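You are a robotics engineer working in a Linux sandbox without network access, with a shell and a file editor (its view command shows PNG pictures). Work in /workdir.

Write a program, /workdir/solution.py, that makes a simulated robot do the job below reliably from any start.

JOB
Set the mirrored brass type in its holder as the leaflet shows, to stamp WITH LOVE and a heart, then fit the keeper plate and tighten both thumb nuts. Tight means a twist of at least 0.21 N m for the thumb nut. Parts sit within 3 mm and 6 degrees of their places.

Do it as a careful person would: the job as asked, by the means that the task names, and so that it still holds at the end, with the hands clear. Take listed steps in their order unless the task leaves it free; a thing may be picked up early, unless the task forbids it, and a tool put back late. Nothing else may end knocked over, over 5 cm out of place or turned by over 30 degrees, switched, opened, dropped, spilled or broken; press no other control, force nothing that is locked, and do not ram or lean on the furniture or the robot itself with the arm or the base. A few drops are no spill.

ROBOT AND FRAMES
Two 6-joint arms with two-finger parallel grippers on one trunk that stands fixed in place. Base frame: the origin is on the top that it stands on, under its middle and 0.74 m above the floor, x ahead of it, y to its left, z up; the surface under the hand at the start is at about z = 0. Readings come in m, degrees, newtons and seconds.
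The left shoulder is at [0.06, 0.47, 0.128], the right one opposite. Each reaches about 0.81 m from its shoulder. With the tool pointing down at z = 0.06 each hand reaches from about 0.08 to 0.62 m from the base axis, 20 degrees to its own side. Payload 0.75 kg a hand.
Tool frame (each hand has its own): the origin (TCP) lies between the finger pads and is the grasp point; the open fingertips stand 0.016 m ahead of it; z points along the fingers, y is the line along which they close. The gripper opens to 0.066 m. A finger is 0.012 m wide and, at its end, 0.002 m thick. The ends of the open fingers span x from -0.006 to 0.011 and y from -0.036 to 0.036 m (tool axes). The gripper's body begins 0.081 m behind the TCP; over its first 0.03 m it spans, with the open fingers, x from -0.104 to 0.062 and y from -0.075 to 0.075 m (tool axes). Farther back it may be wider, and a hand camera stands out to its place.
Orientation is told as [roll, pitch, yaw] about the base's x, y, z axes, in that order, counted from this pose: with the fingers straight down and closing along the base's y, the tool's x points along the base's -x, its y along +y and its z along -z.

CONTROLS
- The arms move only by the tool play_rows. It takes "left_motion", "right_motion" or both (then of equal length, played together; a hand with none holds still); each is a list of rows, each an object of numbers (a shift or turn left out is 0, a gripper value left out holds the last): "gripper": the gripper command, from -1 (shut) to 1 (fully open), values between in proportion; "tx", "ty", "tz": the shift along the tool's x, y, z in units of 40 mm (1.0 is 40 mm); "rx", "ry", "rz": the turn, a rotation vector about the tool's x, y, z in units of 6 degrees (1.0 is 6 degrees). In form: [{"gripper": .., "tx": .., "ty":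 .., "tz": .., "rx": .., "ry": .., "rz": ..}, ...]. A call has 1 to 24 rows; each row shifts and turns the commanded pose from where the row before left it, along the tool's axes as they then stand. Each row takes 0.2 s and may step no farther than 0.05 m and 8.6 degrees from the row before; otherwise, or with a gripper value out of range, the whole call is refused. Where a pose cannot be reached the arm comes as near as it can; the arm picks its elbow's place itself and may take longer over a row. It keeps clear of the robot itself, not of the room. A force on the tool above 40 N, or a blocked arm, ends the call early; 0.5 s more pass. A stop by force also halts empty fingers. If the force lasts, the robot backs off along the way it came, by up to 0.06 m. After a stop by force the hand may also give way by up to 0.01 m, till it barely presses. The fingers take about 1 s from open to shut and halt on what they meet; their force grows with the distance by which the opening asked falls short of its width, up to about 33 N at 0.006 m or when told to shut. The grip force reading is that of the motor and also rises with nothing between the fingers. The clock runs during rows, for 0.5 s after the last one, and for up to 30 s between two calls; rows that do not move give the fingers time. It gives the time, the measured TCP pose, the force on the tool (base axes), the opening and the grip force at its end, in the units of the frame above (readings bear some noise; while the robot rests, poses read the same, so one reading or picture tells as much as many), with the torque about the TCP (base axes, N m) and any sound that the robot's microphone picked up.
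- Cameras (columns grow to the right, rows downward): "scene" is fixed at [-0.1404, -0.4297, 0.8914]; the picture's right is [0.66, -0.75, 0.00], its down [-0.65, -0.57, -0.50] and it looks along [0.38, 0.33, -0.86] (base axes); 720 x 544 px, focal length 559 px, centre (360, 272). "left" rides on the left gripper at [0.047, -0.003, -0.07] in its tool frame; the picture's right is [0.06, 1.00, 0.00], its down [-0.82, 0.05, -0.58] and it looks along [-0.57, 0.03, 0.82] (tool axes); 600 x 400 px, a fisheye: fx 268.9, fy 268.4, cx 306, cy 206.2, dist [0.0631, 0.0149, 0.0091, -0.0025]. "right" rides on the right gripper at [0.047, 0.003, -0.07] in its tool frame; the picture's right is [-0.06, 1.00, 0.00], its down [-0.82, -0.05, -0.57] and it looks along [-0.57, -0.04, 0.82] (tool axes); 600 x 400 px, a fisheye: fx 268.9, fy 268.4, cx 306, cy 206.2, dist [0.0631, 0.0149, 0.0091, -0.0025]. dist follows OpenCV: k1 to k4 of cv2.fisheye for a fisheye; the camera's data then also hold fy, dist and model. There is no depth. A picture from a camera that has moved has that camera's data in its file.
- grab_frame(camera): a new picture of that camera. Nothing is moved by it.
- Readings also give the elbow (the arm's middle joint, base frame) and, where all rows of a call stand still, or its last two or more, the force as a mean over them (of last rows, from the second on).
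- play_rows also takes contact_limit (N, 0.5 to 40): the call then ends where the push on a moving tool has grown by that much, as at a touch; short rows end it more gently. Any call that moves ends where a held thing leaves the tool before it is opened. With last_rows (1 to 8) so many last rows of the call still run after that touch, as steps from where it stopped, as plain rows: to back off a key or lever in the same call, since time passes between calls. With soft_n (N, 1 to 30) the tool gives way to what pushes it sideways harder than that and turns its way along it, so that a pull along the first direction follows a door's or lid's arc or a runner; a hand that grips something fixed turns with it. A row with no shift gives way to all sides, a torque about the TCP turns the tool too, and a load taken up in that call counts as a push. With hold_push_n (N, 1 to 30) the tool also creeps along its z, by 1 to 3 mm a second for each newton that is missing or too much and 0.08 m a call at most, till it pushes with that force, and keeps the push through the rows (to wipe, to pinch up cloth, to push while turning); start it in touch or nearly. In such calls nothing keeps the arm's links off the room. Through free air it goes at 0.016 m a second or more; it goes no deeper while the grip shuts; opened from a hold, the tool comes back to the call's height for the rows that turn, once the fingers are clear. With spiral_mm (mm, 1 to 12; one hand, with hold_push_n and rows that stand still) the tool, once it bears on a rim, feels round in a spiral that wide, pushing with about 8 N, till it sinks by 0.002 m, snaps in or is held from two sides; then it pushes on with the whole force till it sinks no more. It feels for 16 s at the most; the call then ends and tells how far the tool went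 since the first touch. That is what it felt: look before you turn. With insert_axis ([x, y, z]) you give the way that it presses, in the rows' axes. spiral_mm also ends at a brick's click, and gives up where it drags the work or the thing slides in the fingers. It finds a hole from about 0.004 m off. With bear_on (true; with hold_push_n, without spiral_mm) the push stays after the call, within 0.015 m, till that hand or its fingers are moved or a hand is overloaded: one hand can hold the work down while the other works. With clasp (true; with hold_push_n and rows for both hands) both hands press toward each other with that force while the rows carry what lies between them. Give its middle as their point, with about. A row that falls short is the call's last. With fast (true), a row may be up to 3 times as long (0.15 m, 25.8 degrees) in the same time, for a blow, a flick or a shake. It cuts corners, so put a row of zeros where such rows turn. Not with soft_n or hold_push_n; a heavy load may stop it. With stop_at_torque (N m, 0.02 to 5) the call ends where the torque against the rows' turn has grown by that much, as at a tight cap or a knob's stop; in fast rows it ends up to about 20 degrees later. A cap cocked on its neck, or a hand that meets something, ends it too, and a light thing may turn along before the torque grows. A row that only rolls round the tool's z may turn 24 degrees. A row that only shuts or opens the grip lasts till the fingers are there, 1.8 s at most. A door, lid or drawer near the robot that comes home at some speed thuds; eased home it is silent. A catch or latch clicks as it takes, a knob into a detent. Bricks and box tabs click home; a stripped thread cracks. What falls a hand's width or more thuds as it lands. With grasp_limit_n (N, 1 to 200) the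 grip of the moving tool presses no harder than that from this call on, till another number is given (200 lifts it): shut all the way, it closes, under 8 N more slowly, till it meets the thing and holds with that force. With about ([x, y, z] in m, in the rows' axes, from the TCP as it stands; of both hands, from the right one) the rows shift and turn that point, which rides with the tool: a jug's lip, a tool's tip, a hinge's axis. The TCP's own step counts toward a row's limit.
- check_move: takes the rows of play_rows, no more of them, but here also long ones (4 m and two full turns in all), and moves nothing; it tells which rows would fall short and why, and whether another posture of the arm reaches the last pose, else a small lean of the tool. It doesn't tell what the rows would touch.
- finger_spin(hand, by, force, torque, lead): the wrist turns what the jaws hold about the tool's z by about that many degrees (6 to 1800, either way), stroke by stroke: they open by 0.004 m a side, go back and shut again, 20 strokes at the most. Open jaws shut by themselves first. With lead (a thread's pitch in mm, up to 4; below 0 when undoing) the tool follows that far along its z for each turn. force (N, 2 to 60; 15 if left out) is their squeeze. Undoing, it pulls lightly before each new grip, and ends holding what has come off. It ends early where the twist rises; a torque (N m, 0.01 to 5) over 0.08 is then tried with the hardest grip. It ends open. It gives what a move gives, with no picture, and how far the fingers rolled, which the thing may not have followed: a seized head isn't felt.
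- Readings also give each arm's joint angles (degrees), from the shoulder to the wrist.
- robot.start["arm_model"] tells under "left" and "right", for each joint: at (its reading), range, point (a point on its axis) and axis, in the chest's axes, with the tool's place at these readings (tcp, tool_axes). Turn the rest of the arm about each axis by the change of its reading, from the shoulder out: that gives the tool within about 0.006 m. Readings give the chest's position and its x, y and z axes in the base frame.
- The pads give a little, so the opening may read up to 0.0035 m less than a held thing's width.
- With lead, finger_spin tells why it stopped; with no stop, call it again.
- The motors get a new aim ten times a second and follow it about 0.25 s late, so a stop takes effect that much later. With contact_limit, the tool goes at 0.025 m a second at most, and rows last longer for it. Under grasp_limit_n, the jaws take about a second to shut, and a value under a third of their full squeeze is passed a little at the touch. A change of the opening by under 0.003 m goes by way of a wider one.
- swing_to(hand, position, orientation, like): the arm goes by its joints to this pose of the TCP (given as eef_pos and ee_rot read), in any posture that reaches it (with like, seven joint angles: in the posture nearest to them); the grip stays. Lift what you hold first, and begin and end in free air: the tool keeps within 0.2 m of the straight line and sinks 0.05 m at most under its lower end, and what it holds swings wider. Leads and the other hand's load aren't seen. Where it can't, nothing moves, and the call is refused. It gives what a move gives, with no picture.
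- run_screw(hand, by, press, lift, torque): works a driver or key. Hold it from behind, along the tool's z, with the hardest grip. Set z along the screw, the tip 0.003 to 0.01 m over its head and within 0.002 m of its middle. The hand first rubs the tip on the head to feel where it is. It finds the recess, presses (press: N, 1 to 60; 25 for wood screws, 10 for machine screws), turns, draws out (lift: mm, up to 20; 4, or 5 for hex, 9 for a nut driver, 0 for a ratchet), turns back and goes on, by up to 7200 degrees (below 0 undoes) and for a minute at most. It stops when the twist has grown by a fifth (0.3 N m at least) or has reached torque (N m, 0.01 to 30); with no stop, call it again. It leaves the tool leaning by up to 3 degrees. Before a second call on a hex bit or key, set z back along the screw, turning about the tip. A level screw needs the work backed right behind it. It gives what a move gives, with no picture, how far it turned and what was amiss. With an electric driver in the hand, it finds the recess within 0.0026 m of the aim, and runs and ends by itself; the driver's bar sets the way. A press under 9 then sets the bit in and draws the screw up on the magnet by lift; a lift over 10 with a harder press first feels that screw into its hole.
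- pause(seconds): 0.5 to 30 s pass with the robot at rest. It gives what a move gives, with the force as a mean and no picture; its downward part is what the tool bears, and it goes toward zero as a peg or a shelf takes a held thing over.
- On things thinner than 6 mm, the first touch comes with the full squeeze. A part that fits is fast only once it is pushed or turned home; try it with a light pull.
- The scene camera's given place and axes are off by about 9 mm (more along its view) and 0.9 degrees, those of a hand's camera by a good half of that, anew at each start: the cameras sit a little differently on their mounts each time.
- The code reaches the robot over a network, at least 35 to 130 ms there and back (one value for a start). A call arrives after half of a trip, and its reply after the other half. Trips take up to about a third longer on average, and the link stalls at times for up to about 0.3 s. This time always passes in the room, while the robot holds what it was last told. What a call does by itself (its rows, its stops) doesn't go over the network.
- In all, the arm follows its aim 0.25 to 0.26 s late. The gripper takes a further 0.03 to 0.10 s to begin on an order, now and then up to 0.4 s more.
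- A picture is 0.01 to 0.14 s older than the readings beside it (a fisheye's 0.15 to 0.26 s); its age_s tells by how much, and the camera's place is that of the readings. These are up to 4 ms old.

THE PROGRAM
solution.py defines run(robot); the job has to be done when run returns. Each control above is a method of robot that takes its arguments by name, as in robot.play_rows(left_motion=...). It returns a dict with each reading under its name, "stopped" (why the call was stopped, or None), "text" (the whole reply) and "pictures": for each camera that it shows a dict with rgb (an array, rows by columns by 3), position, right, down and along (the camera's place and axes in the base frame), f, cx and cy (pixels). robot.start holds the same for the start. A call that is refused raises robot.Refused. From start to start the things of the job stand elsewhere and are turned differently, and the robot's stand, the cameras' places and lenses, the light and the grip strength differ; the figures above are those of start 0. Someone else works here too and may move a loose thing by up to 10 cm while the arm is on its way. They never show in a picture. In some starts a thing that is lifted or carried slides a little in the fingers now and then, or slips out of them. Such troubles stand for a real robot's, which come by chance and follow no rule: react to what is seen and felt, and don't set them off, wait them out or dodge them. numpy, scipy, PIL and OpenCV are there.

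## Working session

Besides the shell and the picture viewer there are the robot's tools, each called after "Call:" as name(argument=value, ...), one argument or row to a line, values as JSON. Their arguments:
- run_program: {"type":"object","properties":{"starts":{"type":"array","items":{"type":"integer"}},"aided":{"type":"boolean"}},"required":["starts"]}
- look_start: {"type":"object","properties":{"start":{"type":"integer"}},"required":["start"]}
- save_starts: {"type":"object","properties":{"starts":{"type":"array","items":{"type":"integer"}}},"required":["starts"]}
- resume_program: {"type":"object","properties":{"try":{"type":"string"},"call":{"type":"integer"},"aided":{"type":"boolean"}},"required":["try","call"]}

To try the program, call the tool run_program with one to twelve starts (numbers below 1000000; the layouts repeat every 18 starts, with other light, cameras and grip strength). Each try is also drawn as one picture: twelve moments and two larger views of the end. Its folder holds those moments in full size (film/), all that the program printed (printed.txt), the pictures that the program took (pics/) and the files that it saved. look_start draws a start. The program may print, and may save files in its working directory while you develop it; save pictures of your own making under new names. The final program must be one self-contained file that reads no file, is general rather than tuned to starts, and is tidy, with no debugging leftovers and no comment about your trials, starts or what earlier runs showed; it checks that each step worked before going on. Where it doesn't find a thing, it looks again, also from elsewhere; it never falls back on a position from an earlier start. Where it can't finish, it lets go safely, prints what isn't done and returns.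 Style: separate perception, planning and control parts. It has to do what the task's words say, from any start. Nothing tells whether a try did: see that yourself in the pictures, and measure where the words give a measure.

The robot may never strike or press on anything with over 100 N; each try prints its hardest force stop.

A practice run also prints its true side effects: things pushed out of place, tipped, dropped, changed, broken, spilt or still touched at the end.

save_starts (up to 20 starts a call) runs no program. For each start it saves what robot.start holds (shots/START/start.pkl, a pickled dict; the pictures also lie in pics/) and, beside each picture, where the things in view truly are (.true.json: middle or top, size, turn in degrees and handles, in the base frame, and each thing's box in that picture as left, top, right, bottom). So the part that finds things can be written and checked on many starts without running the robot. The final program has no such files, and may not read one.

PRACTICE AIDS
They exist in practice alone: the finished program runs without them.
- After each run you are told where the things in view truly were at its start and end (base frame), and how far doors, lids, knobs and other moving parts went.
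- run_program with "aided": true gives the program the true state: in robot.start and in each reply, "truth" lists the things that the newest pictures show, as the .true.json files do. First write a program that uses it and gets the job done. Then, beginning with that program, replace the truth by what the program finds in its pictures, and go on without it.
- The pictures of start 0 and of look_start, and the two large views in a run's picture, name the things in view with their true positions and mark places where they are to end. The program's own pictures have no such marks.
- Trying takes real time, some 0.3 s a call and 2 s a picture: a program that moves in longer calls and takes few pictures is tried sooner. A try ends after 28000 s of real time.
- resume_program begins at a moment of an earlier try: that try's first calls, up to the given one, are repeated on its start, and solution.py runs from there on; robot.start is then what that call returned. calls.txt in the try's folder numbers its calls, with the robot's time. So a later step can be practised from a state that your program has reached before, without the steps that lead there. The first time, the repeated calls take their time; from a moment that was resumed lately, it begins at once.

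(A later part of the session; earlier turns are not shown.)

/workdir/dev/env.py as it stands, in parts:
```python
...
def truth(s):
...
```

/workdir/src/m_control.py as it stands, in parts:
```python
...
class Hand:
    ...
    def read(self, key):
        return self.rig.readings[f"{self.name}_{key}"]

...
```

```bash
cd /workdir; cat src/e_things.py src/f_world.py
```

```text
# ======================================================================================
# Perception: blocks, nuts and the leaflet
# ======================================================================================

ON_TABLE = stiffness([6 * MM] * 2, 0.1 * MM, [0.1 * DEG] * 2, 10 * DEG)
LOOSELY = stiffness([5 * MM] * 2, 1.5 * MM, [6 * DEG] * 3)


class Thing:
    """A movable thing. A block's name is None till its letter has been read."""

    def __init__(self, shape, where, name=None):
        self.shape, self.pose, self.name = shape, where, name
        self.views = []  # pictures that show it where it now is
        self.sure = False  # whether it has been told from close by

    @property
    def middle(self):
        return apply(self.pose, (0, 0, self.shape.height / 2))

    @property
    def standing(self):
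        return tilt_of(self.pose[:3, 2]) < (7 if self.shape is NUT else 20) * DEG


def trust_about(where, trust, frame=None):
    """Carries an information matrix from a frame (by default the world's axes) to a thing."""
    change = adjoint(pose(where[:3, :3]) if frame is None else inverse(frame) @ where)
    return change.T @ trust @ change


def rest_poses(shape):
    """Poses in which a block rests with its middle over the origin.

    It may stand, stand on its head, lie flat or lie on its edge.
    """
    lean = math.atan2(FOOT_HALF - SHANK_HALF, shape.height - FOOT_TOP)
    poses = []
    for turn in np.eye(3), rot_x(180 * DEG), rot_z(90 * DEG) @ rot_x(90 * DEG), rot_y(90 * DEG + lean):
        middle, corners = turn[:, 2] * shape.height / 2, shape.corners() @ turn.T
        poses.append(pose(turn, (-middle[0], -middle[1], -corners[..., 2].min())))
    return poses


def brass_vote(colours, wood):
    """From -1 to 1; glare tells nothing."""
    vote = np.clip((yellowness(colours) - wood - 0.36) / 0.14, -1, 1)
    return np.where(colours[..., 1] > 248, np.maximum(vote, 0), vote)


class Patch:
    """A square cut from a picture round a point, with cells of a fixed size at that point."""

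    CELL = 1.2 * MM

    def __init__(self, picture, centre, half):
        self.picture, self.size = picture, 2 * round(half / self.CELL) + 1
        self.scale = picture.lens.focal[0] * self.CELL / length(centre - picture.camera[:3, 3])
        self.corner = picture.project(centre) - self.scale * (self.size // 2)
        self.indices = np.stack(np.meshgrid(*[np.arange(self.size)] * 2), -1)

    def cells(self, points):
        return (self.picture.project(points) - self.corner) / self.scale

    def draw(self, guesses, grow):
        """The silhouette of each guess (shape, pose): 1 on brass and 2 on a black top."""
        canvases = np.zeros((len(guesses), self.size, self.size), np.uint8)
        boxes = {shape: shape.corners(grow) for shape in (LETTER, BLANK)}
        corners = self.cells(np.array([apply(where, boxes[shape]) for shape, where in guesses]))
        corners = np.round(corners * 16).astype(np.int32)
        for canvas, (foot, shank), (shape, where) in zip(canvases, corners, guesses):
            for group in foot, shank:
                cv2.fillConvexPoly(canvas, cv2.convexHull(group), 1, shift=4)
            if shape.black_top and (self.picture.camera[:3, 3] - where[:3, 3]) @ where[:3, 2] > shape.height:
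                cv2.fillConvexPoly(canvas, shank[[1, 3, 7, 5]], 2, shift=4)
        return canvases

    def votes(self, others):
        """Votes for brass and for a letter's face; where other blocks are, nothing is told."""
        pixels = self.corner + self.scale * self.indices
        colours = self.picture.sample(pixels)
        yellow, light = yellowness(colours) - self.picture.eye.wood, colours.mean(-1)
        dark = np.minimum((0.5 - light / self.picture.light) / 0.12, (0.65 - yellow) / 0.15)
        dark = np.minimum(dark, -green_vote(colours))
        pale = np.minimum((0.2 - np.abs(yellow - 0.35)) / 0.06, 0.6)
        shown = self.picture.shows(pixels)
        if others:
            shown &= ~self.draw([(other.shape, other.pose) for other in others], 0.3 * MM).any(0)
        return [(vote * shown).astype(np.float32) for vote in
                (brass_vote(colours, self.picture.eye.wood), np.clip(np.maximum(dark, pale), -1, 1))]


def cover_scores(picture, guesses, offsets, others):
    """How well each guess (shape, pose), shifted by each offset, covers a block in the picture.

    The score is the area in square millimetres that agrees, less the area that does not and
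    less the brass just outside the silhouette.
    """
    centre = np.mean([apply(where, (0, 0, shape.height / 2)) for shape, where in guesses], 0)
    inner, outer = Patch(picture, centre, 26 * MM), Patch(picture, centre, 48 * MM)
    brass, face = outer.votes(others)
    places = inner.indices.reshape(-1, 2) + (outer.cells(centre + offsets) - inner.size // 2)[:, None]
    brass, face = (cv2.remap(v, places.astype(np.float32), None, cv2.INTER_LINEAR) for v in (brass, face))
    drawn = inner.draw(guesses, -0.5 * MM)
    ring = np.array([cv2.dilate(d, np.ones((5, 5), np.uint8)) for d in drawn]) * (drawn == 0) > 0
    masks = np.concatenate([drawn == 1, drawn == 2, ring], 1).reshape(len(guesses), -1).astype(np.float32)
    return masks @ np.hstack([brass, face, -1.5 * np.maximum(brass, 0)]).T * (Patch.CELL / MM) ** 2


def best_views(pictures, point, count):
    """The nearest pictures that show the surroundings of a point, from as many sides as may be."""
    around = point + np.vstack([np.eye(3), -np.eye(3)]) * 12 * MM
    views = [p for p in pictures if p.shows(p.project(around)).sum() >= 5]
    chosen = []
    while views and len(chosen) < count:
        def merit(picture):
            ray = picture.camera[:3, 3] - point
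            alike = max((unit(ray) @ unit(c.camera[:3, 3] - point) for c in chosen), default=0)
            return length(ray) * (1 + max(alike, 0) ** 8)
        chosen.append(min(views, key=merit))
        views.remove(chosen[-1])
    return chosen


def mark_rim(picture, points, normals, where, reach, cue):
    """Seeks a flat rim that is given by points and their outward normals."""
    pixels = picture.project(apply(where, points))
    along = picture.project(apply(where, points + 1e-4 * cross(UP, normals))) - pixels
    keep = picture.shows(pixels) & ((picture.camera[:3, 3] - where[:3, 3]) @ where[:3, 2] > 0)
    return Marks(picture, points[keep], pixels[keep], unit(along[keep])[:, ::-1] * [-1, 1], reach, cue)


def mark_glyph(picture, name, where, reach):
    return mark_rim(picture, GLYPHS[name].points, GLYPHS[name].normals, where, reach,
                    lambda colours: -0.1 * brightness(colours))


def fit_glyph(pictures, block):
    """Moves a standing block onto its letter alone; gives the share of the rim that fits."""
    block.pose, share = fit_edges(lambda where, reach: [mark_glyph(p, block.name, where, reach) for p in pictures],
                                  block.pose, (2.5, 2), trust_about(block.pose, ON_TABLE))
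    return share


def fit_block(pictures, block, reaches, trust):
    """Moves a block onto its edges and its letter; gives the share of the edges that fit."""
    def mark(where, reach):
        marks = []
        for picture in pictures:
            points, pixels, normals, outer = block.shape.outline(picture, where, True)
            facing = unit(picture.camera[:3, 3] - block.middle) @ where[:3, 2]
            if block.name in GLYPHS and reach <= 3 and facing > 0.6:
                outer &= points[:, 2] < block.shape.height - 0.1 * MM
                marks.append(mark_glyph(picture, block.name, where, reach))
            marks.append(Marks(picture, points[outer], pixels[outer], normals[outer], reach, block.shape.cue))
        return marks

    block.pose, share = fit_edges(mark, block.pose, reaches, trust)
    return share


def read_letter(pictures, where, quarters=(0, 1, 2, 3), names=GLYPHS):
    """Likeness of a block's face to each letter, and the block's pose if it were that letter."""
    steps = np.arange(-20, 21) * Glyph.CELL
    face = np.stack(np.broadcast_arrays(steps[:, None], steps[None], GLYPH_TOP), -1)
    best = {name: (-1.0, where) for name in names}
    for quarter, nudge in itertools.product(quarters, (-7, 0, 7)):
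        turned = where @ pose(rot_z((90 * quarter + nudge) * DEG))
        scores, total = dict.fromkeys(names, 0), 0
        for picture in pictures:
            ray = apply(inverse(turned), picture.camera[:3, 3]) - face[20, 20]
            # Only the part of the letter's plane behind which the black plate is seen counts.
            middle = 16 + np.clip(ray[:2] / ray[2], -1, 1) * (GLYPH_TOP - LETTER.height) / Glyph.CELL
            (top, left), (bottom, right) = np.clip(np.round([middle - (15, 14), middle + (16, 15)]), 0, 33).astype(int)
            light = picture.sample(picture.project(apply(turned, face[top:bottom + 8, left:right + 8]))).mean(-1)
            weight = (unit(ray)[2] / length(ray)) ** 3
            total += weight
            for name in names:
                scores[name] += weight * cv2.matchTemplate(light, GLYPHS[name].image[top:bottom, left:right],
                                                           cv2.TM_CCOEFF_NORMED)
        for name in names:
            if scores[name].max() / total > best[name][0]:
                offset = (np.array(np.unravel_index(scores[name].argmax(), (9, 9))) - 4) * Glyph.CELL
                best[name] = float(scores[name].max() / total), turned @ shift(*offset, 0)
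    return best


def alike(first, second):
    """Whether two poses of a block are nearly the same, but for half a turn about its length."""
    step = inverse(first) @ second
    return length(step[:3, 3]) < 8 * MM and step[2, 2] > 0.9 and abs(step[0, 0]) > 0.9


def search_block(pictures, seed, ground, others):
    """The block that best explains the brass round a seed, and the mean area that it explains."""
    views = best_views(pictures, seed, 5)
    if not views:
        return None, 0.0
    others = [other for other in others if length(other.middle - seed) < 90 * MM]
    places = ground_grid((-12 * MM, 13 * MM), (-12 * MM, 13 * MM), 0, 2 * MM).reshape(-1, 3) + seed
    places[:, 2] = ground(places)
    origin = places[len(places) // 2]
    guesses = [(shape, pose(rot_z(yaw * DEG), origin) @ rest)
               for shape in (LETTER, BLANK) for kind, rest in enumerate(rest_poses(shape))
               for yaw in range(0, 360 if kind > 1 else 180, 15)]
    scores = sum(cover_scores(view, guesses, places - origin, others) for view in views)
    best, found, shares = scores.max(1), [], []
    for index in np.argsort(-best):
        shape, where = guesses[index]
        if len(found) == 5 or found and best[index] < 0.7 * best.max():
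            break
        where = shift(*places[scores[index].argmax()] - origin) @ where
        if not any(b.shape is shape and alike(b.pose, where) for b in found):
            found.append(Thing(shape, where))
            shares.append(fit_block(views, found[-1], (5, 2.5), trust_about(where, ON_TABLE)))
    fitted = [(block.shape, block.pose) for block in found]
    areas = np.mean([cover_scores(view, fitted, np.zeros((1, 3)), others) for view in views], 0)[:, 0]
    choice = np.argmax(areas * (np.array(shares) + 0.5) * [1 - 0.15 * (b.pose[2, 2] < -0.9) for b in found])
    found[choice].views = views
    return found[choice], float(areas[choice])


def find_blocks(pictures, area, ground, known):
    """Finds the blocks in an area (ranges of x and y) that are not among the known ones."""
    grid = ground_grid(*area, 0, 4 * MM)
    grid[..., 2] = ground(grid) + 9 * MM
    votes, count = 0, 0
    for picture in pictures:
        pixels = picture.project(grid)
        shown = picture.shows(pixels)
        votes = votes + (brass_vote(picture.sample(pixels), picture.eye.wood) > 0) * shown
        count = count + shown
    votes = cv2.blur((votes / (count + 0.2)).astype(np.float32), (2, 2))
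    seeds = list(grid[votes > 0.5][np.argsort(-votes[votes > 0.5])])
    blocks = []
    while seeds:
        seed = seeds.pop(0)
        if any(box_distance(apply(inverse(b.pose), seed), b.shape.boxes).min() < 6 * MM for b in known + blocks):
            continue
        block, size = search_block(pictures, seed, ground, known + blocks)
        if size > 60:
            blocks.append(block)
        seeds = [s for s in seeds if length(s - seed) > 10 * MM]
    return blocks


def fit_nut(pictures, nut, reaches, trust):
    """Moves a nut onto the rim of its top and of its bore; gives the share of them that fits."""
    angles = np.arange(36) * 10 * DEG
    spokes = np.column_stack([np.cos(angles), np.sin(angles), np.zeros(36)])
    top = NUT.height * UP

    def mark(where, reach):
        marks = [mark_rim(p, NUT_RADIUS * spokes + top, spokes, where, reach, NUT.cue) for p in pictures]
        if reach <= 4:
            marks += [mark_rim(p, NUT_BORE * spokes[::3] + top, spokes[::3], where, reach,
                               lambda colours: 0.1 * brightness(colours)) for p in pictures]
        return marks

    nut.pose, share = fit_edges(mark, nut.pose, reaches, trust)
    return share


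def search_nut(pictures, seed, board, ground):
    """The nut round a seed, flat or leaning on the edge of the board, and the share that fits."""
    views = best_views(pictures, seed, 5)
    flat = shift(seed[0], seed[1], ground(seed))
    trials = [(flat, ON_TABLE)]
    beyond = np.abs(apply(inverse(board), seed)[:2]) - BOARD[1, :2]
    for axis in np.flatnonzero((-8 * MM < beyond) & (beyond < 24 * MM) & (beyond[::-1] < 10 * MM)):
        outward = board[:3, axis] * np.sign((seed - board[:3, 3]) @ board[:3, axis])
        for lean in 18 * DEG, 30 * DEG, 43 * DEG:
            turn = rotation(cross(UP, outward) * lean)
            top = [seed[0], seed[1], NUT_RADIUS * math.sin(lean) + NUT.height * math.cos(lean)]
            trials.append((pose(turn, top - NUT.height * turn[:, 2]), LOOSELY))
    nuts = [Thing(NUT, where, "nut") for where, _ in trials]
    shares = [fit_nut(views, nut, (10, 6, 3.5, 2), trust_about(*trial)) for nut, trial in zip(nuts, trials)]
    shares[0] += 0.06
    nuts[np.argmax(shares)].views = views
    return nuts[np.argmax(shares)], max(shares)


def find_nuts(pictures, area, board, ground, taken):
    """What looks like a nut in an area, the likeliest first; taken(points) rules places out."""
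    grid = ground_grid(*area, 0, 3 * MM)
    grid[..., 2] = np.maximum(ground(grid) + NUT.height, 15 * MM)
    radii = length(ground_grid((-21 * MM, 22 * MM), (-21 * MM, 22 * MM), 0, 3 * MM))
    disc, ring = radii < 11.5 * MM, (16 * MM < radii) & (radii < 22 * MM)
    scores = cv2.filter2D(vote_map(pictures, grid, grey_vote), -1, (disc / disc.sum() - ring / ring.sum()) / 2)
    scores[taken(grid)] = 0
    found = []
    while len(found) < 5 and scores.max() > 0.33:
        best = np.unravel_index(scores.argmax(), scores.shape)
        nut, share = search_nut(pictures, grid[best].astype(float), board, ground)
        found.append((scores[best] + share, nut))
        scores[length((grid - grid[best])[..., :2]) < 24 * MM] = 0
    return [nut for merit, nut in sorted(found, key=lambda pair: -pair[0]) if merit > 0.7]


def find_leaflet(pictures, board):
    """The pose of the leaflet, which stands behind the board, or None."""
    x, y, _ = board[:3, 3]
    grid = ground_grid((x + 0.05, x + 0.36), (y - 0.42, y + 0.42), 0, 5 * MM)
    _, foot = match_footprint(vote_map(pictures, grid, grey_vote), grid, [box(12, 210, 0, 1, x=12)],
                              np.arange(-15, 16, 2.5) * DEG, (0.1, 0.24), 12 * MM)
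    views = [p for p in pictures if p.camera[0, 2] > -0.75 and p.camera[0, 3] > x - 0.2]
    where = foot @ LEAFLET_LEAN
    trust = trust_about(where, stiffness([15 * MM] * 2, 0.5 * MM, 0.2 * DEG, [3 * DEG] * 2))
    where, share = fit_shape(views, LEAFLET, where, (20, 10, 5, 3), trust)
    return where if share > 0.3 else None


# ======================================================================================
# Perception: what is where
# ======================================================================================

TABLE = ((-0.06, 0.62), (-0.56, 0.56))
HOLDER_TRUST = stiffness([3 * MM] * 2, 0.4 * MM, [0.15 * DEG] * 2, 1.5 * DEG)
IN_FINGERS = stiffness(3 * MM, 0.5 * MM, 2 * MM, 3 * DEG, 7 * DEG, 2 * DEG)
PAD = shift(3.5 * MM, 0, 13 * MM)  # where the fingers hold a thing, in the tool frame


def slot_pose(index):
    """The place of a block of the row, in the holder's frame."""
    return shift(0, (index - (len(ROW) - 1) / 2) * PITCH, SLOT_FLOOR)


class World:
    """The things on the table, as far as they have been seen."""

    def __init__(self, poses, leaflet, feet):
        self.board, self.leaflet = poses["board"], leaflet
        self.holder = Thing(HOLDER, poses["holder"], "holder")
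        self.keeper = Thing(KEEPER, poses["keeper"], "keeper")
        self.loose = []  # blocks and nuts that lie about
        self.row = []  # the blocks in the slot, from right to left
        self.fitted = []  # the keeper and the nuts, once they are on the holder
        self.fixtures = [(self.board, [BOARD] + RESTS), (leaflet, [box(20, 215, -10, 310, x=17)]),
                         (np.eye(4), POST_FOOT), (POST_LEAN, POST)]
        self.fixtures += [(shift(foot[0], foot[1], 0), ARM_FOOT) for foot in feet]

    @property
    def blocks(self):
        return [thing for thing in self.loose if thing.shape is not NUT]

    @property
    def nuts(self):
        return [thing for thing in self.loose if thing.shape is NUT]

    def solids(self, without=()):
        """Poses and boxes of everything that may be in the way."""
        things = dict.fromkeys([self.holder, self.keeper] + self.loose + self.row + self.fitted)
        return (self.fixtures + [(self.holder.pose, STUDS)]
                + [(t.pose, t.shape.solid) for t in things if t not in without])

    def ground(self, points):
        """Height of the board or the table under points."""
        on_board = (np.abs(apply(inverse(self.board), points)[..., :2]) < BOARD[1, :2]).all(-1)
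        return np.where(on_board, BOARD[1, 2], 0.0)

    def taken(self, points):
        """Which points lie in grey things or behind the leaflet."""
        local = apply(inverse(self.leaflet), points)
        result = (local[..., 0] > -8 * MM) & (np.abs(local[..., 1]) < 0.225)
        for where, boxes in self.fixtures[2:] + [(t.pose, t.shape.solid) for t in [self.holder, self.keeper] + self.nuts]:
            result |= box_distance(apply(inverse(where), points), np.array(boxes)).min(-1) < 11 * MM
        return result

    def take_stock(self, pictures, area=TABLE):
        """Forgets what the pictures no longer show in an area and adds what is new there."""
        for thing in list(self.loose):
            views = best_views(pictures, thing.middle, 3)
            if views and all(low < v < high for v, (low, high) in zip(thing.middle, area)):
                if not self.refit(thing, views, (5, 2.5), 3 * MM):
                    self.loose.remove(thing)
        for block in find_blocks(pictures, area, self.ground, self.blocks + self.row):
            if not self.taken(block.middle[None])[0] or block.middle[0] < self.leaflet[0, 3] + 0.01:
                self.name_block(block, best_views(pictures, block.middle + 15 * MM * UP, 3))
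                self.loose.append(block)
        wanted = 2 - sum(thing.shape is NUT for thing in self.loose + self.fitted)
        if wanted > 0:
            self.loose += find_nuts(pictures, area, self.board, self.ground, self.taken)[:wanted]

    def refit(self, thing, pictures, reaches, within):
        """Fits a loose thing anew; false if it is not seen within this distance of its place."""
        near = [t for t in self.loose if t is not thing and length(t.middle - thing.middle) < 60 * MM]
        views = [p.without([t for t in near if length(t.middle - p.camera[:3, 3])
                            < length(thing.middle - p.camera[:3, 3])]) for p in pictures]
        trial = copy.copy(thing)
        if thing.shape is NUT:
            share = fit_nut(views, trial, reaches, trust_about(thing.pose, ON_TABLE if thing.standing else LOOSELY))
        else:
            share = fit_block(views, trial, reaches, trust_about(thing.pose, ON_TABLE))
        if share < 0.4 or length(trial.middle - thing.middle) > within:
            return False
        thing.pose = trial.pose
        return True

    def name_block(self, block, pictures):
        """Reads the letter of a standing block; gives by how much it beats the next likeliest."""
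        if not block.standing or not pictures:
            return 0.0
        if block.shape is BLANK:
            block.name = "blank"
            return 1.0
        readings = read_letter(pictures, block.pose)
        first, second = sorted(readings, key=lambda name: -readings[name][0])[:2]
        block.name = first if readings[first][0] > 0.6 else None
        block.pose = readings[first][1] if block.name else block.pose
        return (readings[first][0] - readings[second][0]) / (1.02 - readings[second][0]) if block.name else 0.0

    def examine(self, thing, picture):
        """Measures a loose thing from close by; false if it is not there."""
        if thing.shape is NUT:
            found, share = search_nut([picture], thing.middle + 6 * MM * UP, self.board, self.ground)
            if share < 0.5:
                return False
            thing.pose, thing.sure = found.pose, True
            return True
        name, thing.name = thing.name, None
        there = thing.standing and self.refit(thing, [picture], (9, 4, 2.5), 5 * MM)
        if not there or thing.shape is BLANK:
            others = [block for block in self.blocks + self.row if block is not thing]
            found, area = search_block([picture], thing.middle, self.ground, others)
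            if area < 100:
                return False
            if length(found.middle - thing.middle) < 9 * MM and thing.views:
                found, _ = search_block([picture] + thing.views, thing.middle, self.ground, others)
            thing.shape, thing.pose, thing.views = found.shape, found.pose, found.views
        thing.views = thing.views + [picture]
        lead = self.name_block(thing, [picture])
        thing.sure = lead > 0.5 or (thing.sure and thing.name == name)
        self.refit(thing, [picture], (3, 2), 5 * MM)
        return True

    def move_holder(self, where):
        change = where @ inverse(self.holder.pose)
        for thing in [self.holder] + self.row + self.fitted:
            thing.pose = change @ thing.pose

    def examine_holder(self, picture, held=()):
        """Measures the holder from close by; false if it is not there."""
        view = picture.without(self.row + self.fitted + self.loose + list(held))
        for reaches in (6, 3, 2), (24, 12, 6, 3, 2):
            where, share = fit_shape([view], HOLDER, self.holder.pose, reaches, HOLDER_TRUST)
            if share > 0.5:
                self.move_holder(where)
                return True
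        return False

    def examine_row(self, picture, blocks):
        """Measures blocks in the slot by their letters; gives those that were not seen there."""
        unseen = []
        for block in blocks:
            if block.shape is LETTER:
                upright = self.holder.pose @ self.seat(block)
                likeness, where = read_letter([picture], upright, (0,), [block.name])[block.name]
                trial = Thing(LETTER, where, block.name)
                if likeness < 0.7 or fit_glyph([picture], trial) < 0.5:
                    unseen.append(block)
                else:
                    block.pose = trial.pose
        return unseen

    def seat(self, block):
        """The pose, in the holder's frame, of a block that stands on the floor of the slot."""
        local = inverse(self.holder.pose) @ block.pose
        return pose(rot_z(heading(local[:3, 0])), (local[0, 3], local[1, 3], SLOT_FLOOR))


def examine_held(thing, picture):
    """Measures how a thing sits in the fingers; false if it is not seen there."""
    tool = picture.camera @ inverse(picture.eye.mount)
    trust = trust_about(thing.pose, IN_FINGERS, tool @ PAD)
    for reaches in (7, 3, 2), (20, 12, 6, 3, 2):
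        trial = copy.copy(thing)
        if thing.shape is KEEPER:
            trial.pose, share = fit_shape([picture], KEEPER, thing.pose, reaches, trust)
        else:
            share = (fit_nut if thing.shape is NUT else fit_block)([picture], trial, reaches, trust)
        if share > 0.5:
            thing.pose = trial.pose
            return True
    return False
```

```bash
cd /workdir; cat src/m_control.py src/p_job.py dev/hooks.py dev/build.sh dev/env.py dev/m_collect.py dev/v5.py dev/v9.py
```

```text
# ======================================================================================
# Control
# ======================================================================================

class Setback(Exception):
    """A step did not work as planned."""


class Rig:
    """The robot with its latest readings and its two hands."""

    def __init__(self, robot):
        self.robot, self.readings = robot, robot.start
        self.hands = [Hand(self, "left", 1), Hand(self, "right", -1)]

    def call(self, control, **arguments):
        reply = getattr(self.robot, control)(**arguments)
        if "left_eef_pos" in reply:
            self.readings = reply
        return reply


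class Hand:
    """One arm, moved by true poses.

    Friction lets each joint stand still while its command crosses a dead band. The hand
    keeps track of where in that band the command lies (the lead) and takes up the slack.
    """

    STILL = np.array([0.02, 0.03, 0.05, 0.08, 0.06, 0.15]) * DEG
    FULL_OPENING = 66 * MM

    def __init__(self, rig, name, side):
        self.rig, self.name, self.side = rig, name, side
        self.linkage = Linkage(rig.readings, name)
        self.eye = Eye(self.linkage, rig.readings["pictures"][name], self.read_pose())
        self.band = np.array([0.3, 0.7, 0.6, 0.3, 0.22, 0.3]) * DEG
        self.lead = np.zeros(6)

    def read(self, key):
        return self.rig.readings[f"{self.name}_{key}"]

    def read_pose(self):
        roll, pitch, yaw = np.array(self.read("ee_rot")) * DEG
        return tool_pose(self.read("eef_pos"), yaw, pitch, roll)

    @property
    def joints(self):
        return self.linkage.solve(self.read_pose())

    @property
    def tool(self):
        return self.eye.tool(self.joints)

    @property
    def opening(self):
        return self.read("gripper_width")

    def look(self):
        data = self.rig.call("grab_frame", camera=self.name)["pictures"][self.name]
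        picture = Picture(data["rgb"], self.eye, self.joints, self.opening)
        picture.cover_fingers()
        return picture

    def send(self, rows, **options):
        reply = self.rig.call("play_rows", **{f"{self.name}_motion": rows}, **options)
        return reply["stopped"]

    def grip(self, opening, **options):
        self.send([{"gripper": 2 * opening / self.FULL_OPENING - 1}], **options)

    def follow(self, goals, opening=None, touch=False, rest=0, **options):
        """Leads the joints through a list of goals; with touch, something may hold them back."""
        first = self.joints
        at, lead, side = first, self.lead, np.zeros(6)
        commands = [at + lead]
        for goal in goals:
            moves = np.abs(goal - at) > self.STILL
            side = np.where(moves, np.sign(goal - at), side)
            lead = np.where(moves, side * self.band, lead)
            if len(commands) == 1 and len(goals) > 1:
                commands.append(at + lead)
            at = np.where(moves, goal, at)
            commands.append(at + lead)
        poses = [self.linkage.forward(c) for c in commands]
        steps = [step_between(a, b) / ([40 * MM] * 3 + [6 * DEG] * 3) for a, b in zip(poses, poses[1:])]
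        rows = [dict(zip(("tx", "ty", "tz", "rx", "ry", "rz"), map(float, s))) for s in steps]
        rows += [{}] * rest
        if opening is not None:
            rows[0]["gripper"] = 2 * opening / self.FULL_OPENING - 1
        if any(length(s[:3]) > 1.24 or length(s[3:]) > 1.42 for s in steps):
            options["fast"] = True
        for start in range(0, len(rows), 24):
            stopped = self.send(rows[start:start + 24], **options)
            if stopped:
                self.lead = np.zeros(6)
                raise Setback(f"the {self.name} arm was stopped: {stopped}")
        before, self.lead = self.lead, commands[-1] - self.joints
        if not touch:
            travel = np.abs(self.joints - first)
            driven = (side != 0) & (travel > 2 * self.STILL)
            turned = driven & (side * before < -0.6 * self.band) & (travel.max() < 5 * DEG)
            self.band = np.where(turned, self.band + 0.15 * (side * self.lead - self.band), self.band)
            self.band = np.clip(self.band, 0.1 * DEG, 1.2 * DEG)
            self.lead = np.where(driven, side * self.band, np.clip(self.lead, -self.band, self.band))

    def route(self, first, last, step, turn=18 * DEG):
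        """Joint goals along a straight line; the wrist rolls evenly and within its range."""
        rolls = self.eye.joints(first)[5], self.eye.joints(last)[5]
        swing = cross(first[:3, 2], last[:3, 2])
        swing = unit(swing) * math.atan2(length(swing), first[:3, 2] @ last[:3, 2])
        angle = max(length(rotation_vector(inverse(first) @ last)), abs(rolls[1] - rolls[0]))
        count = math.ceil(max(length(last[:3, 3] - first[:3, 3]) / step, angle / turn, 1))
        goals = []
        for share in np.arange(1, count + 1) / count:
            place = first[:3, 3] + share * (last[:3, 3] - first[:3, 3])
            goal = self.eye.joints(pose(rotation(share * swing) @ first[:3, :3], place))
            goal[5] = rolls[0] + share * (rolls[1] - rolls[0])
            goals.append(goal)
        return goals

    def move(self, *targets, step=40 * MM, **options):
        poses = (self.tool,) + targets
        self.follow([g for a, b in zip(poses, poses[1:]) for g in self.route(a, b, step)], **options)

    def settle(self, target, within=(0.7 * MM, 0.5 * MM, 1 * MM), tries=3):
        """Corrects the pose till it lies within these distances along the tool's axes."""
        for _ in range(tries):
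            error = step_between(self.tool, target)
            if (np.abs(error[:3]) < within).all() and length(error[3:]) < 0.8 * DEG:
                return
            self.move(target)


# ======================================================================================
# The job
# ======================================================================================

# Places (for the left hand), yaw, pitch and roll from which each hand first looks at the table.
SURVEY = [((0.30, 0.32, 0.20), 0, 10, 0), ((0.35, 0.26, 0.16), 0, 0, 0), ((0.33, 0.08, 0.16), 0, 0, 0),
          ((0.21, 0.07, 0.15), 0, 10, 0), ((0.17, 0.24, 0.20), 0, 15, 0), ((0.26, 0.27, 0.16), 90, 0, 0),
          ((0.23, 0.04, 0.11), 90, 0, 0), ((0.26, 0.16, 0.14), -45, 0, 25), ((0.24, 0.10, 0.11), -90, 0, 0),
          ((0.24, 0.17, 0.15), -170, 0, 0), ((0.20, 0.27, 0.17), -90, 0, 0)]


def mirrored(hand, place, yaw=0, pitch=0, roll=0):
    return tool_pose(np.array(place) * [1, hand.side, 1], hand.side * yaw * DEG, pitch * DEG,
                     hand.side * roll * DEG)


def park(hand):
    hand.move(mirrored(hand, (0.24, 0.40, 0.20)))


def survey(rig):
    pictures = []
    park(rig.hands[1])
    for hand in rig.hands:
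        for view in SURVEY:
            hand.move(mirrored(hand, *view), rest=1)
            pictures.append(hand.look())
        park(hand)
    return pictures


# ---- dev hooks
import os,sys,pickle,time,json,glob,copy,traceback
np.set_printoptions(linewidth=220,precision=2,suppress=True)
_LOG=open('log.txt','a'); _PICS=[]; _DATA={}; _N=[0]; _RIG=[]
def log(*a):
    print(f"[{_N[0]} t={_RIG[0].readings['t']:.0f} cpu={time.process_time():.0f}]" if _RIG else '',*a,file=_LOG,flush=True)
_call=Rig.call
def _c(self,control,**a):
    if not _RIG: _RIG.append(self)
    r=_call(self,control,**a); _N[0]+=1
    if r['stopped'] or control not in('play_rows','grab_frame') or 'sound' in r['text'].lower() or 'hear' in r['text'].lower(): log(control,{k:v for k,v in a.items() if 'motion' not in k},'STOP' if r['stopped'] else '',r['stopped'],'|',' / '.join(l for l in r['text'].split('\n') if not l.startswith(('left_','right_','chest','t:','left joints','right joints')))[:700])
    return r
Rig.call=_c
_look=Hand.look
def _l(self):
    p=_look(self); p.n=_N[0]; p.hand=self.name; _PICS.append((p.n,self.name,p.joints,p.opening,_DATA.get('tag'))); return p
Hand.look=_l
def _short(n): return n.replace('letter ','').replace(' type block','').replace('steel type ','').replace('black ','').replace('thumb ','').replace(' plate','')
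def _truth():
    s=int(os.getcwd().split('start')[-1].split('_')[0]); d={}
    for f in glob.glob(f'/workdir/shots/{s%18}/pics/*.true.json'):
        for t in json.load(open(f))['things']:
            k=_short(t['name']); d[k+str(t['centre'][1]) if k=='nut' or k[:4]=='type' else k]=t
    return d
def _dump(**k):
    _DATA.update(k); rig=_RIG[0]
    pickle.dump(dict(_DATA,pics=_PICS,start={k:v for k,v in rig.robot.start.items() if k not in('truth',)},eyes={h.name:(h.eye.values,h.eye.mount) for h in rig.hands}),open('dump.pkl','wb'))
#!/bin/sh
# usage: build.sh [dev main]   (without: the final program)
cd /workdir; if [ -n "$1" ]; then cat src/[a-y]_*.py dev/hooks.py dev/$1 > solution.py; else cat src/[a-y]_*.py > solution.py; fi; python3 -m py_compile solution.py && rm -rf __pycache__ && wc -l solution.py
import os; os.environ['OPENBLAS_NUM_THREADS']='1'
import glob,pickle,json,sys,time,os
for _f in sorted(glob.glob('/workdir/src/[a-y]_*.py')): exec(compile(open(_f).read(),_f,'exec'))
np.set_printoptions(linewidth=220,precision=2,suppress=True)
def rd(r,h): a=np.array(r[h+'_ee_rot'])*DEG; return tool_pose(r[h+'_eef_pos'],a[2],a[1],a[0])
def save(f,a): cv2.imwrite(f,a[...,::-1] if a.ndim==3 else a)
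def grid(ims,cols):
    ims=list(ims)
    while len(ims)%cols: ims.append(np.zeros_like(ims[0]))
    return np.vstack([np.hstack(ims[i:i+cols]) for i in range(0,len(ims),cols)])
def dots(a,uv,sc=1,col=(255,0,0),r=1):
    for u in np.reshape(uv,(-1,2)): cv2.circle(a,tuple(np.round(((u+.5)*sc-.5)*8).astype(int)),int(8*r),col,-1,cv2.LINE_AA,3)
def short(n): return n.replace('letter ','').replace(' type block','').replace('steel type ','').replace('black ','').replace('thumb ','').replace(' plate','')
def truth(s):
    d={}
    for f in glob.glob(f'/workdir/shots/{s%18}/pics/*.true.json'):
        for t in json.load(open(f))['things']:
            k=short(t['name']); d[k+str(t['centre'][1]) if k in('nut','type') or k[:4]=='type' else k]=t
    if 'keeper' in d:
        kx,ky,_=d['keeper']['centre']
        for k,(x,y) in dict(s=(.01,.2),n=(-.045,.2),a=(-.1,.23)).items(): d.setdefault(k,dict(centre=[kx+x,ky+y,.025],yaw=-90,tilt=0,foot_top_z=[.008,.042]))
    return d
def load5(s):
    log=pickle.load(open(f'/workdir/runs/005_start{s}/log.pkl','rb')); st=log[0][2]; last=st
    eyes={h:Eye(Linkage(st,h),st['pictures'][h],rd(st,h)) for h in('left','right')}; P={h:[] for h in eyes}
    for name,kw,r in log[1:]:
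        if name=='grab_frame':
            h=kw['camera']; P[h].append(Picture(r['pictures'][h]['rgb'],eyes[h],eyes[h].linkage.solve(rd(last,h)),last[h+'_gripper_width']))
        elif 'left_eef_pos' in r: last=r
    return eyes,P
def loadrun(run,cal=True,tags=None):
    "dump, eyes, pictures of a run"
    D=pickle.load(open(f'/workdir/runs/{run}/dump.pkl','rb')); st=D['start']
    eyes={h:Eye(Linkage(st,h),st['pictures'][h],rd(st,h)) for h in('left','right')}
    if cal:
        for h,e in eyes.items(): e.set(D['eyes'][h][0]); e.mount=D['eyes'][h][1]
    P=[]; F={h:sorted(glob.glob(f'/workdir/runs/{run}/pics/*_{h}.png'),key=lambda f:int(os.path.basename(f).split('_')[0]))[1:] for h in eyes}
    for n,h,q,w,tag in D['pics']:
        f=F[h].pop(0)
        if tags is not None and not tags(tag): continue
        p=Picture(cv2.imread(f)[...,::-1],eyes[h],q,w); p.n,p.hand,p.tag,p.file=n,h,tag,f; p.cover_fingers(); P.append(p)
    return D,eyes,P
SURV=['007_start2','007_start9','008_start1','008_start15','008_start16','008_start6','006_start4']+[f'005_start{s}' for s in(3,5,7,8,10,11)]
def loadsurvey(run):
    "calibrated survey (cached): eyes, pictures, poses, W, truth"
    s=int(run.split('start')[1]); f=f'/tmp/sv_{run}.pkl'
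    if run[:3]=='005': eyes,P=load5(s); P=P['left']+P['right']
    else: D,eyes,P=loadrun(run,False,lambda t:t in('survey',None))
    if os.path.exists(f):
        ps,E,C=pickle.load(open(f,'rb'))
        for h,e in eyes.items(): e.set(E[h][0]); e.mount,e.wood=E[h][1:]
        for p,c in zip(P,C): p.camera=c; p.cover_fingers()
    else:
        ps=calibrate(list(eyes.values()),P); pickle.dump((ps,{h:(e.values,e.mount,e.wood) for h,e in eyes.items()},[p.camera for p in P]),open(f,'wb'))
    T=truth(s); kc=np.array(T['keeper']['centre']); W=pose(rot_z(heading(ps['board'][:3,0])*(s!=15))); W[:2,3]=(ps['keeper'][:3,3]-W[:3,:3]@kc)[:2]
    return eyes,P,ps,W,T
def groundof(ps): return lambda p: np.where((np.abs(apply(inverse(ps['board']),p)[...,:2])<BOARD[1,:2]).all(-1),8*MM,0.)
def wire(a,p,shape,where,sc=1,o=(0,0),col=(255,0,0)):
    _,px,_,outer=shape.outline(p,where,False); dots(a,px[outer]-o,sc,col,.8); dots(a,px[~outer]-o,sc,(0,255,255),.6)
def run(robot):
    S=[]; rig=Rig(robot); rng=np.random.default_rng(1); T=_truth()
    try:
        _DATA['tag']='survey'; pics=survey(rig); log('survey done')
        ps=calibrate([h.eye for h in rig.hands],pics); _dump(poses=ps); log(*[f'{k} {v[:3,3]*1e3} {rotation_vector(v)/DEG}' for k,v in ps.items()])
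        kc=np.array(T['keeper']['centre']); W=ps['keeper']@shift(-kc[0],-kc[1],-.02); W=pose(rot_z(heading(ps['board'][:3,0]))); W[:2,3]=(ps['keeper'][:3,3]-W[:3,:3]@kc)[:2]; _DATA['W']=W
        bx=ps['board'][0,3]; S=[]
        for hand in rig.hands:
            hub=mirrored(hand,(0.24,0.24,0.13))
            for k,t in T.items():
                if k in('holder','keeper') or k[:4]=='type': continue
                c=apply(W,t['centre'])
                if (c[1]>0)!=(hand.side>0): continue
                _DATA['tag']=k; n=0
                for trial in range(30):
                    yaw=(t['yaw']+90*rng.integers(4)+rng.normal()*8)*DEG
                    tool=tool_pose([c[0],c[1],t['foot_top_z'][1]+.045],yaw); tool[:2,3]+=rng.normal(size=2)*.004
                    if hand.linkage.margin(hand.eye.joints(tool))<2*DEG or c[0]>bx+.115: tool[:3,3]+=unit(hub[:3,3]-tool[:3,3])*[1,1,0]*.05
                    body=apply(tool,np.array([[-.104,0,0],[.062,0,0],[0,.075,0],[0,-.075,0],[-.05,0,0]]))
                    if hand.linkage.margin(hand.eye.joints(tool))<2*DEG or length(body[:,:2]).min()<.065 or body[:,0].max()>bx+.2 or length(body[:,:2]-hand.linkage.shoulder[:2]).min()<.13 or length(tool[:2,3]-hand.linkage.shoulder[:2])<.17: continue
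                    up=lambda a: shift(0,0,max(0,.105-a[2,3]))@a
                    via=[up(hand.tool)]+([hub] if min(length(hand.tool[:2,3]),length(tool[:2,3]))<.17 else [])
                    hand.move(*via,up(tool),tool,rest=1); hand.look(); n+=1
                    if n==(2 if t['tilt'] or k[:3]=='nut' else 1): break
            hand.move(shift(0,0,.04)@hand.tool,hub)
            _DATA['tag']='servo'; base=ps['holder']@tool_pose([0,.03*hand.side,.085],-hand.side*90*DEG); hand.move(shift(0,0,.03)@base,base)
            if hand.side>0:
                qc=hand.joints+hand.lead
                def stepq(tag,*dqs):
                    nonlocal qc
                    rows=[]
                    for dq in dqs:
                        q2=qc+np.array(dq)*DEG; st=step_between(hand.linkage.forward(qc),hand.linkage.forward(q2))/([.04]*3+[6*DEG]*3); qc=q2
                        rows.append(dict(zip(("tx","ty","tz","rx","ry","rz"),map(float,st))))
                    hand.send(rows); S.append((tag,qc.copy(),hand.joints,hand.read('joint angles'),hand.read_pose()))
                I=np.eye(6); Z=np.zeros(6)
                stepq('centre',-hand.lead/DEG,Z)
                for i in range(3): stepq('zero',Z)
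                for i in range(6): stepq('tiny',I[0]*.01*(-1)**i)
                for j,d,n in((3,.1,6),(4,.1,6),(0,.08,8)):
                    for sg,m in((1,n),(-1,2*n),(1,n)):
                        for i in range(m): stepq(f'q{j}{sg:+d}',I[j]*d*sg,Z)
                for i in range(6): stepq('sh',I[1]*.4*(-1)**i,Z)
                hand.lead[:]=0
            hand.move(hub)
            if hand.side<0:
                _DATA['tag']='leaf'
                for y in(-.17,-.12): hand.move(tool_pose([bx+.08,ps['board'][1,3]+y,.12],0,-25*DEG),rest=1); hand.look()
                hand.move(hub)
            park(hand)
    except Exception: log(traceback.format_exc()); print('EXC')
    _dump(servo=S)
exec(open('/workdir/dev/env.py').read())
for run in (sys.argv[1:] or SURV):
    eyes,P,ps,W,T=loadsurvey(run); t0=time.process_time()
    B=find_blocks(P,((-.06,ps['board'][0,3]+.19),(-.55,.55)),groundof(ps),[]); t1=time.process_time()
    out=[]; left={k:t for k,t in T.items() if k not in('holder','keeper') and k[:3] not in('nut','typ')}
    for b in B:
        k=min(T,key=lambda k:length(apply(W,T[k]['centre'])-b.middle)); t=T[k]; e=length((apply(W,t['centre'])-b.middle)[:2])*1e3; left.pop(k,None)
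        tl=round(tilt_of(b.pose[:3,2])/DEG); nm=b.name; sc=''
        if b.standing and not nm:
            r=read_letter(best_views(P,b.middle+.017*UP,3),b.pose); o=sorted(r,key=lambda n:-r[n][0]); nm=o[0]; sc=f"{r[o[0]][0]:.2f}/{r[o[1]][0]:.2f}"; b.pose=r[nm][1]
            dy=wrap(heading(b.pose[:3,0])-(t['yaw']+90)*DEG)/DEG
            if nm in SYMMETRIC: dy=(dy+90)%180-90
            sc+=f' {dy:.0f}°'
        bad=e>3.5 or abs(tl-t['tilt'])>2 or (nm or k).lower()!=k or (k=='blank')!=(nm=='blank')
        out.append(f"{'**' if bad else ''}{k}:{nm} {tl}/{t['tilt']} {e:.1f}{(apply(W,t['centre'])-b.middle)[:2]*1e3} {b.size:.0f} {sc}" if bad or len(sys.argv)>1 else f"{k} {b.size:.0f} {sc[:9]}")
    print(run,len(P),f'{t1-t0:.1f}s','MISSED' if left else '',list(left),'; '.join(out))
exec(open('/workdir/dev/env.py').read())
ims=[]
for run in (sys.argv[1:] or SURV):
    eyes,P,ps,W,T=loadsurvey(run); t0=time.process_time()
    lf,sc,sh=find_leaflet(P,ps['board']); t1=time.process_time()
    def taken(g):
        near=lambda F,S,m: box_distance(apply(inverse(F),g)*[1,1,0],S.boxes[:,:,:]*[1,1,0]).min(-1)<m
        q=apply(inverse(lf),g)
        return near(ps['holder'],HOLDER,.004)|near(ps['keeper'],KEEPER,.004)|((q[...,0]>0)&(abs(q[...,1])<.21))|(length(g[...,:2])<.05)
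    N=find_nuts(P,((-.06,ps['board'][0,3]+.2),(-.55,.55)),ps['board'],groundof(ps),taken); out=[]
    for b in N:
        k=min(T,key=lambda k:length(apply(W,T[k]['centre'])-b.middle)); t=T[k]; e=(apply(W,t['centre'])-b.middle)*1e3
        out.append(f"{k[:3]} {e.round(1) if k[:3]=='nut' else b.middle} {tilt_of(b.pose[:3,2])/DEG:.0f}/{t['tilt']} {b.info[0]:.2f} {b.info[1]:.2f}")
    r=inverse(ps['board'])@lf
    print(run[4:],f'{t1-t0:.1f}s {time.process_time()-t1:.1f}s leaf {sc:.2f} {sh:.2f}',(r[:2,3]*1e3).round(),round(heading(r[:3,0])/DEG),round(tilt_of(r[:3,2])/DEG),'|','; '.join(out))
    p=P[13 if len(P)==22 else 2]; a=p.rgb.copy(); wire(a,p,LEAFLET,lf); ims.append(a[100:])
save('/tmp/m.png',grid(ims[:9],3))
```

View /workdir/start0/pics/000_scene.png

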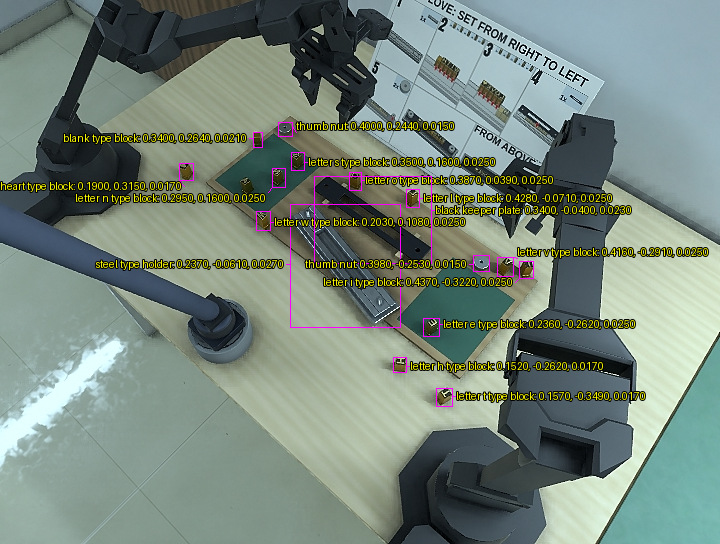

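```bash
cd /workdir; sed -i '/^class Setback/,+3d' src/m_control.py; head -12 src/m_control.py; cat > dev/lay.py <<'E'
exec(open('/workdir/dev/env.py').read())
print(json.dumps(truth(2)['w']), json.dumps(truth(0)['holder']))
for s in range(18):
    T=truth(s); 
    print(s,' '.join(f"{k[:5] if k[:3]!='nut' else 'nut'}({t['centre'][0]*1e3:.0f},{t['centre'][1]*1e3:.0f},{t['yaw']:.0f}{',T%d'%t['tilt'] if t['tilt'] else ''})" for k,t in sorted(T.items()) if k not in 'sna'))
E
python3 dev/lay.py; ls runs shots | head -70
```

```text
# ======================================================================================
# Control
# ======================================================================================

class Rig:
    """The robot with its latest readings and its two hands."""

    def __init__(self, robot):
        self.robot, self.readings = robot, robot.start
        self.hands = [Hand(self, "left", 1), Hand(self, "right", -1)]
{"name": "letter w type block", "centre": [0.094, 0.346, 0.017], "size": [0.014, 0.02, 0.034], "yaw": -170.0, "tilt": 0, "foot_top_z": [0.0, 0.034], "box": [494, -105, 550, -64]} {"name": "steel type holder", "centre": [0.237, -0.061, 0.027], "size": [0.27, 0.056, 0.038], "yaw": -104.0, "tilt": 0, "foot_top_z": [0.008, 0.046], "box": [-14, -115, 301, 85]}
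0 blank(340,264,135) e(236,-262,-105) h(152,-262,-146) heart(190,315,110) holde(237,-61,-104) i(437,-322,-43) keepe(340,-40,-90) l(428,-71,-99) nut(398,-253,-21) nut(400,244,180) o(387,39,15) t(157,-349,71) v(416,-291,-92) w(203,108,180)
1 blank(405,94,-153) e(255,3,-83) h(292,-1,149) heart(267,314,78) holde(152,-18,72,T4) i(294,-67,29) keepe(340,10,-90) l(320,-236,-4) nut(450,15,94,T16) nut(255,98,25) o(239,368,124) t(245,-347,135) type (320,10,-90) v(173,-344,-11) w(166,195,163)
2 blank(262,345,152) e(203,-248,-134) h(129,50,26,T90) heart(154,229,0) holde(204,52,-90) i(123,-264,-173,T90) keepe(292,52,-90) l(143,-195,-97) nut(384,-54,-55) nut(329,358,-118) o(117,108,36) t(368,-129,-109) type (272,52,-90) v(248,-280,-69,T90) w(94,346,-170)
3 blank(94,198,97) e(347,-88,140) h(317,-191,115) heart(112,276,-155,T90) holde(202,10,-90) i(114,-21,14) keepe(290,10,-90) l(289,-340,116,T90) nut(397,51,172,T36) nut(369,135,-73) o(392,351,115) t(377,-200,20) type (270,10,-90) v(377,-253,-66) w(351,-19,17)
4 blank(337,-17,137) e(384,-289,-39) h(363,-240,142) heart(89,247,-98) holde(145,-19,82,T9) i(118,-310,-166,T90) keepe(290,10,-90) l(241,-140,69) nut(58,122,-6) nut(200,156,-145) o(65,324,6) t(312,-151,-36) type (270,10,-90) type (528,-16,-87) v(244,-97,-8) w(230,92,-115)
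5 blank(111,302,138) e(405,-132,114) h(431,-236,87) heart(141,229,-3) holde(252,60,-90) i(154,-39,106) keepe(340,60,-90) l(227,-335,128) nut(393,4,-17) nut(191,185,164,T34) o(262,404,43,T90) t(439,108,-42) type (320,60,-90) v(268,-259,90) w(160,300,-90,T95)
6 blank(198,296,-97,T90) e(104,-86,-110) h(342,-266,-75) heart(344,250,-78) holde(202,-40,-90) i(353,-159,-133) keepe(290,-40,-90) l(2,-141,41) nut(268,-413,113) nut(102,138,-154) o(79,234,75) t(413,-245,157,T90) type (270,-40,-90) v(124,-357,-169,T90) w(220,303,-15,T95)
7 blank(224,395,-35) e(400,-137,164) h(388,-288,8,T95) heart(117,262,-54) holde(252,60,-90) i(80,-70,-120) keepe(340,60,-90) l(247,-280,21) nut(400,-4,124) nut(157,-269,8) o(288,405,58) t(303,-288,-97) type (320,60,-90) v(334,-220,-70) w(434,112,-28)
8 blank(144,140,158) e(151,23,32) h(250,-228,98) heart(377,288,-98) holde(252,60,-90) i(419,-246,57) keepe(340,60,-90) l(396,81,-132) nut(445,-116,-63,T44) nut(431,30,-44) o(432,93,-162) t(284,-134,-26) v(345,-248,144) w(419,278,28)
9 blank(335,49,-86) e(116,54,89) h(424,45,105,T95) heart(367,399,68) holde(202,60,-90) i(388,68,-83) keepe(290,60,-90) l(117,-196,89,T95) nut(356,-25,113) nut(75,247,102) o(209,419,63) t(232,-189,159) v(207,-288,-77) w(384,115,-97)
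10 blank(104,276,116) e(141,-280,-73,T90) h(63,-296,-101) heart(381,371,120) holde(152,60,-90) i(81,71,-55) keepe(240,60,-90) l(375,-29,105,T95) nut(178,-150,-21) nut(137,345,-31) o(334,47,-118) t(354,-212,111) type (220,60,-90) v(223,-249,-140) w(222,355,-54)
11 blank(292,217,180) e(291,-114,-74) h(426,-132,121) heart(349,211,171) holde(252,60,-90) i(158,-22,-85,T95) keepe(340,60,-90) l(315,-258,-86) nut(331,-321,62) nut(186,438,67) o(412,127,69) t(169,-294,-22) type (320,60,-90) v(148,-123,-137) w(307,358,48)
12 blank(345,316,92) e(413,-120,-34) h(282,-381,71) heart(465,115,-162) holde(252,-40,-90) i(423,-271,161) keepe(340,-40,-90) l(172,-224,-46,T90) nut(293,-214,-87) nut(118,261,111) o(435,-36,117) t(401,20,-108) v(154,-85,-176) w(381,246,77)
13 blank(181,253,165) e(424,59,113) h(406,-146,-53) heart(438,144,-133) holde(252,60,-90) i(165,-89,10,T90) keepe(340,60,-90) l(177,-277,-118) nut(282,-289,31) nut(266,422,24) o(429,400,52) t(207,-241,-17) type (320,60,-90) v(362,-241,106) w(465,297,-126,T90)
14 blank(435,284,38) e(185,-347,27) h(325,-174,-108) heart(277,311,-28) holde(191,-40,-51,T4) i(386,-32,41) keepe(340,10,-90) l(435,-189,-46) nut(445,-21,25,T45) nut(263,-335,141) o(233,121,28) t(171,-256,-79) v(153,-292,108) w(308,171,107)
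15 blank(470,56,31,T90) e(396,-2,-154) h(347,-329,13,T90) heart(334,312,-167) holde(162,-99,88) i(270,-93,-63) keepe(343,-39,-90) l(426,-122,134) nut(255,-31,-134) nut(417,197,-171) o(467,-20,139,T90) t(465,-175,-174,T90) v(258,-134,30) w(234,233,-115)
16 blank(338,38,-68) e(161,-216,-124) h(374,-50,28) heart(108,71,-11,T90) holde(202,10,-90) i(419,17,-168,T90) keepe(290,10,-90) l(414,-221,85,T95) nut(11,-108,137) nut(369,330,106,T16) o(93,52,121) t(298,-359,-68) type (270,10,-90) type (538,-36,-93) v(340,-270,-56) w(334,170,-123)
17 blank(341,269,33) e(116,-176,-57) h(249,-203,-42) heart(75,337,179) holde(132,26,-71,T5) i(306,-294,-17) keepe(290,60,-90) l(218,-244,45) nut(346,-3,11) nut(345,377,110,T38) o(362,144,-146) t(165,-176,41) type (270,60,-90) v(277,-249,95) w(121,342,14)
runs:
002_start3
003_start0
004_start0
004_start1
004_start2
004_start3
005_start10
005_start11
005_start3
005_start5
005_start6
005_start7
005_start8
005_start9
006_start1
006_start15
006_start2
006_start4
006_start6
006_start9
007_start2
007_start9
008_start1
008_start15
008_start16
008_start6
009_start2
009_start9
010_start2

shots:
0
1
10
11
12
13
14
15
16
17
2
3
4
5
6
7
8
9
```

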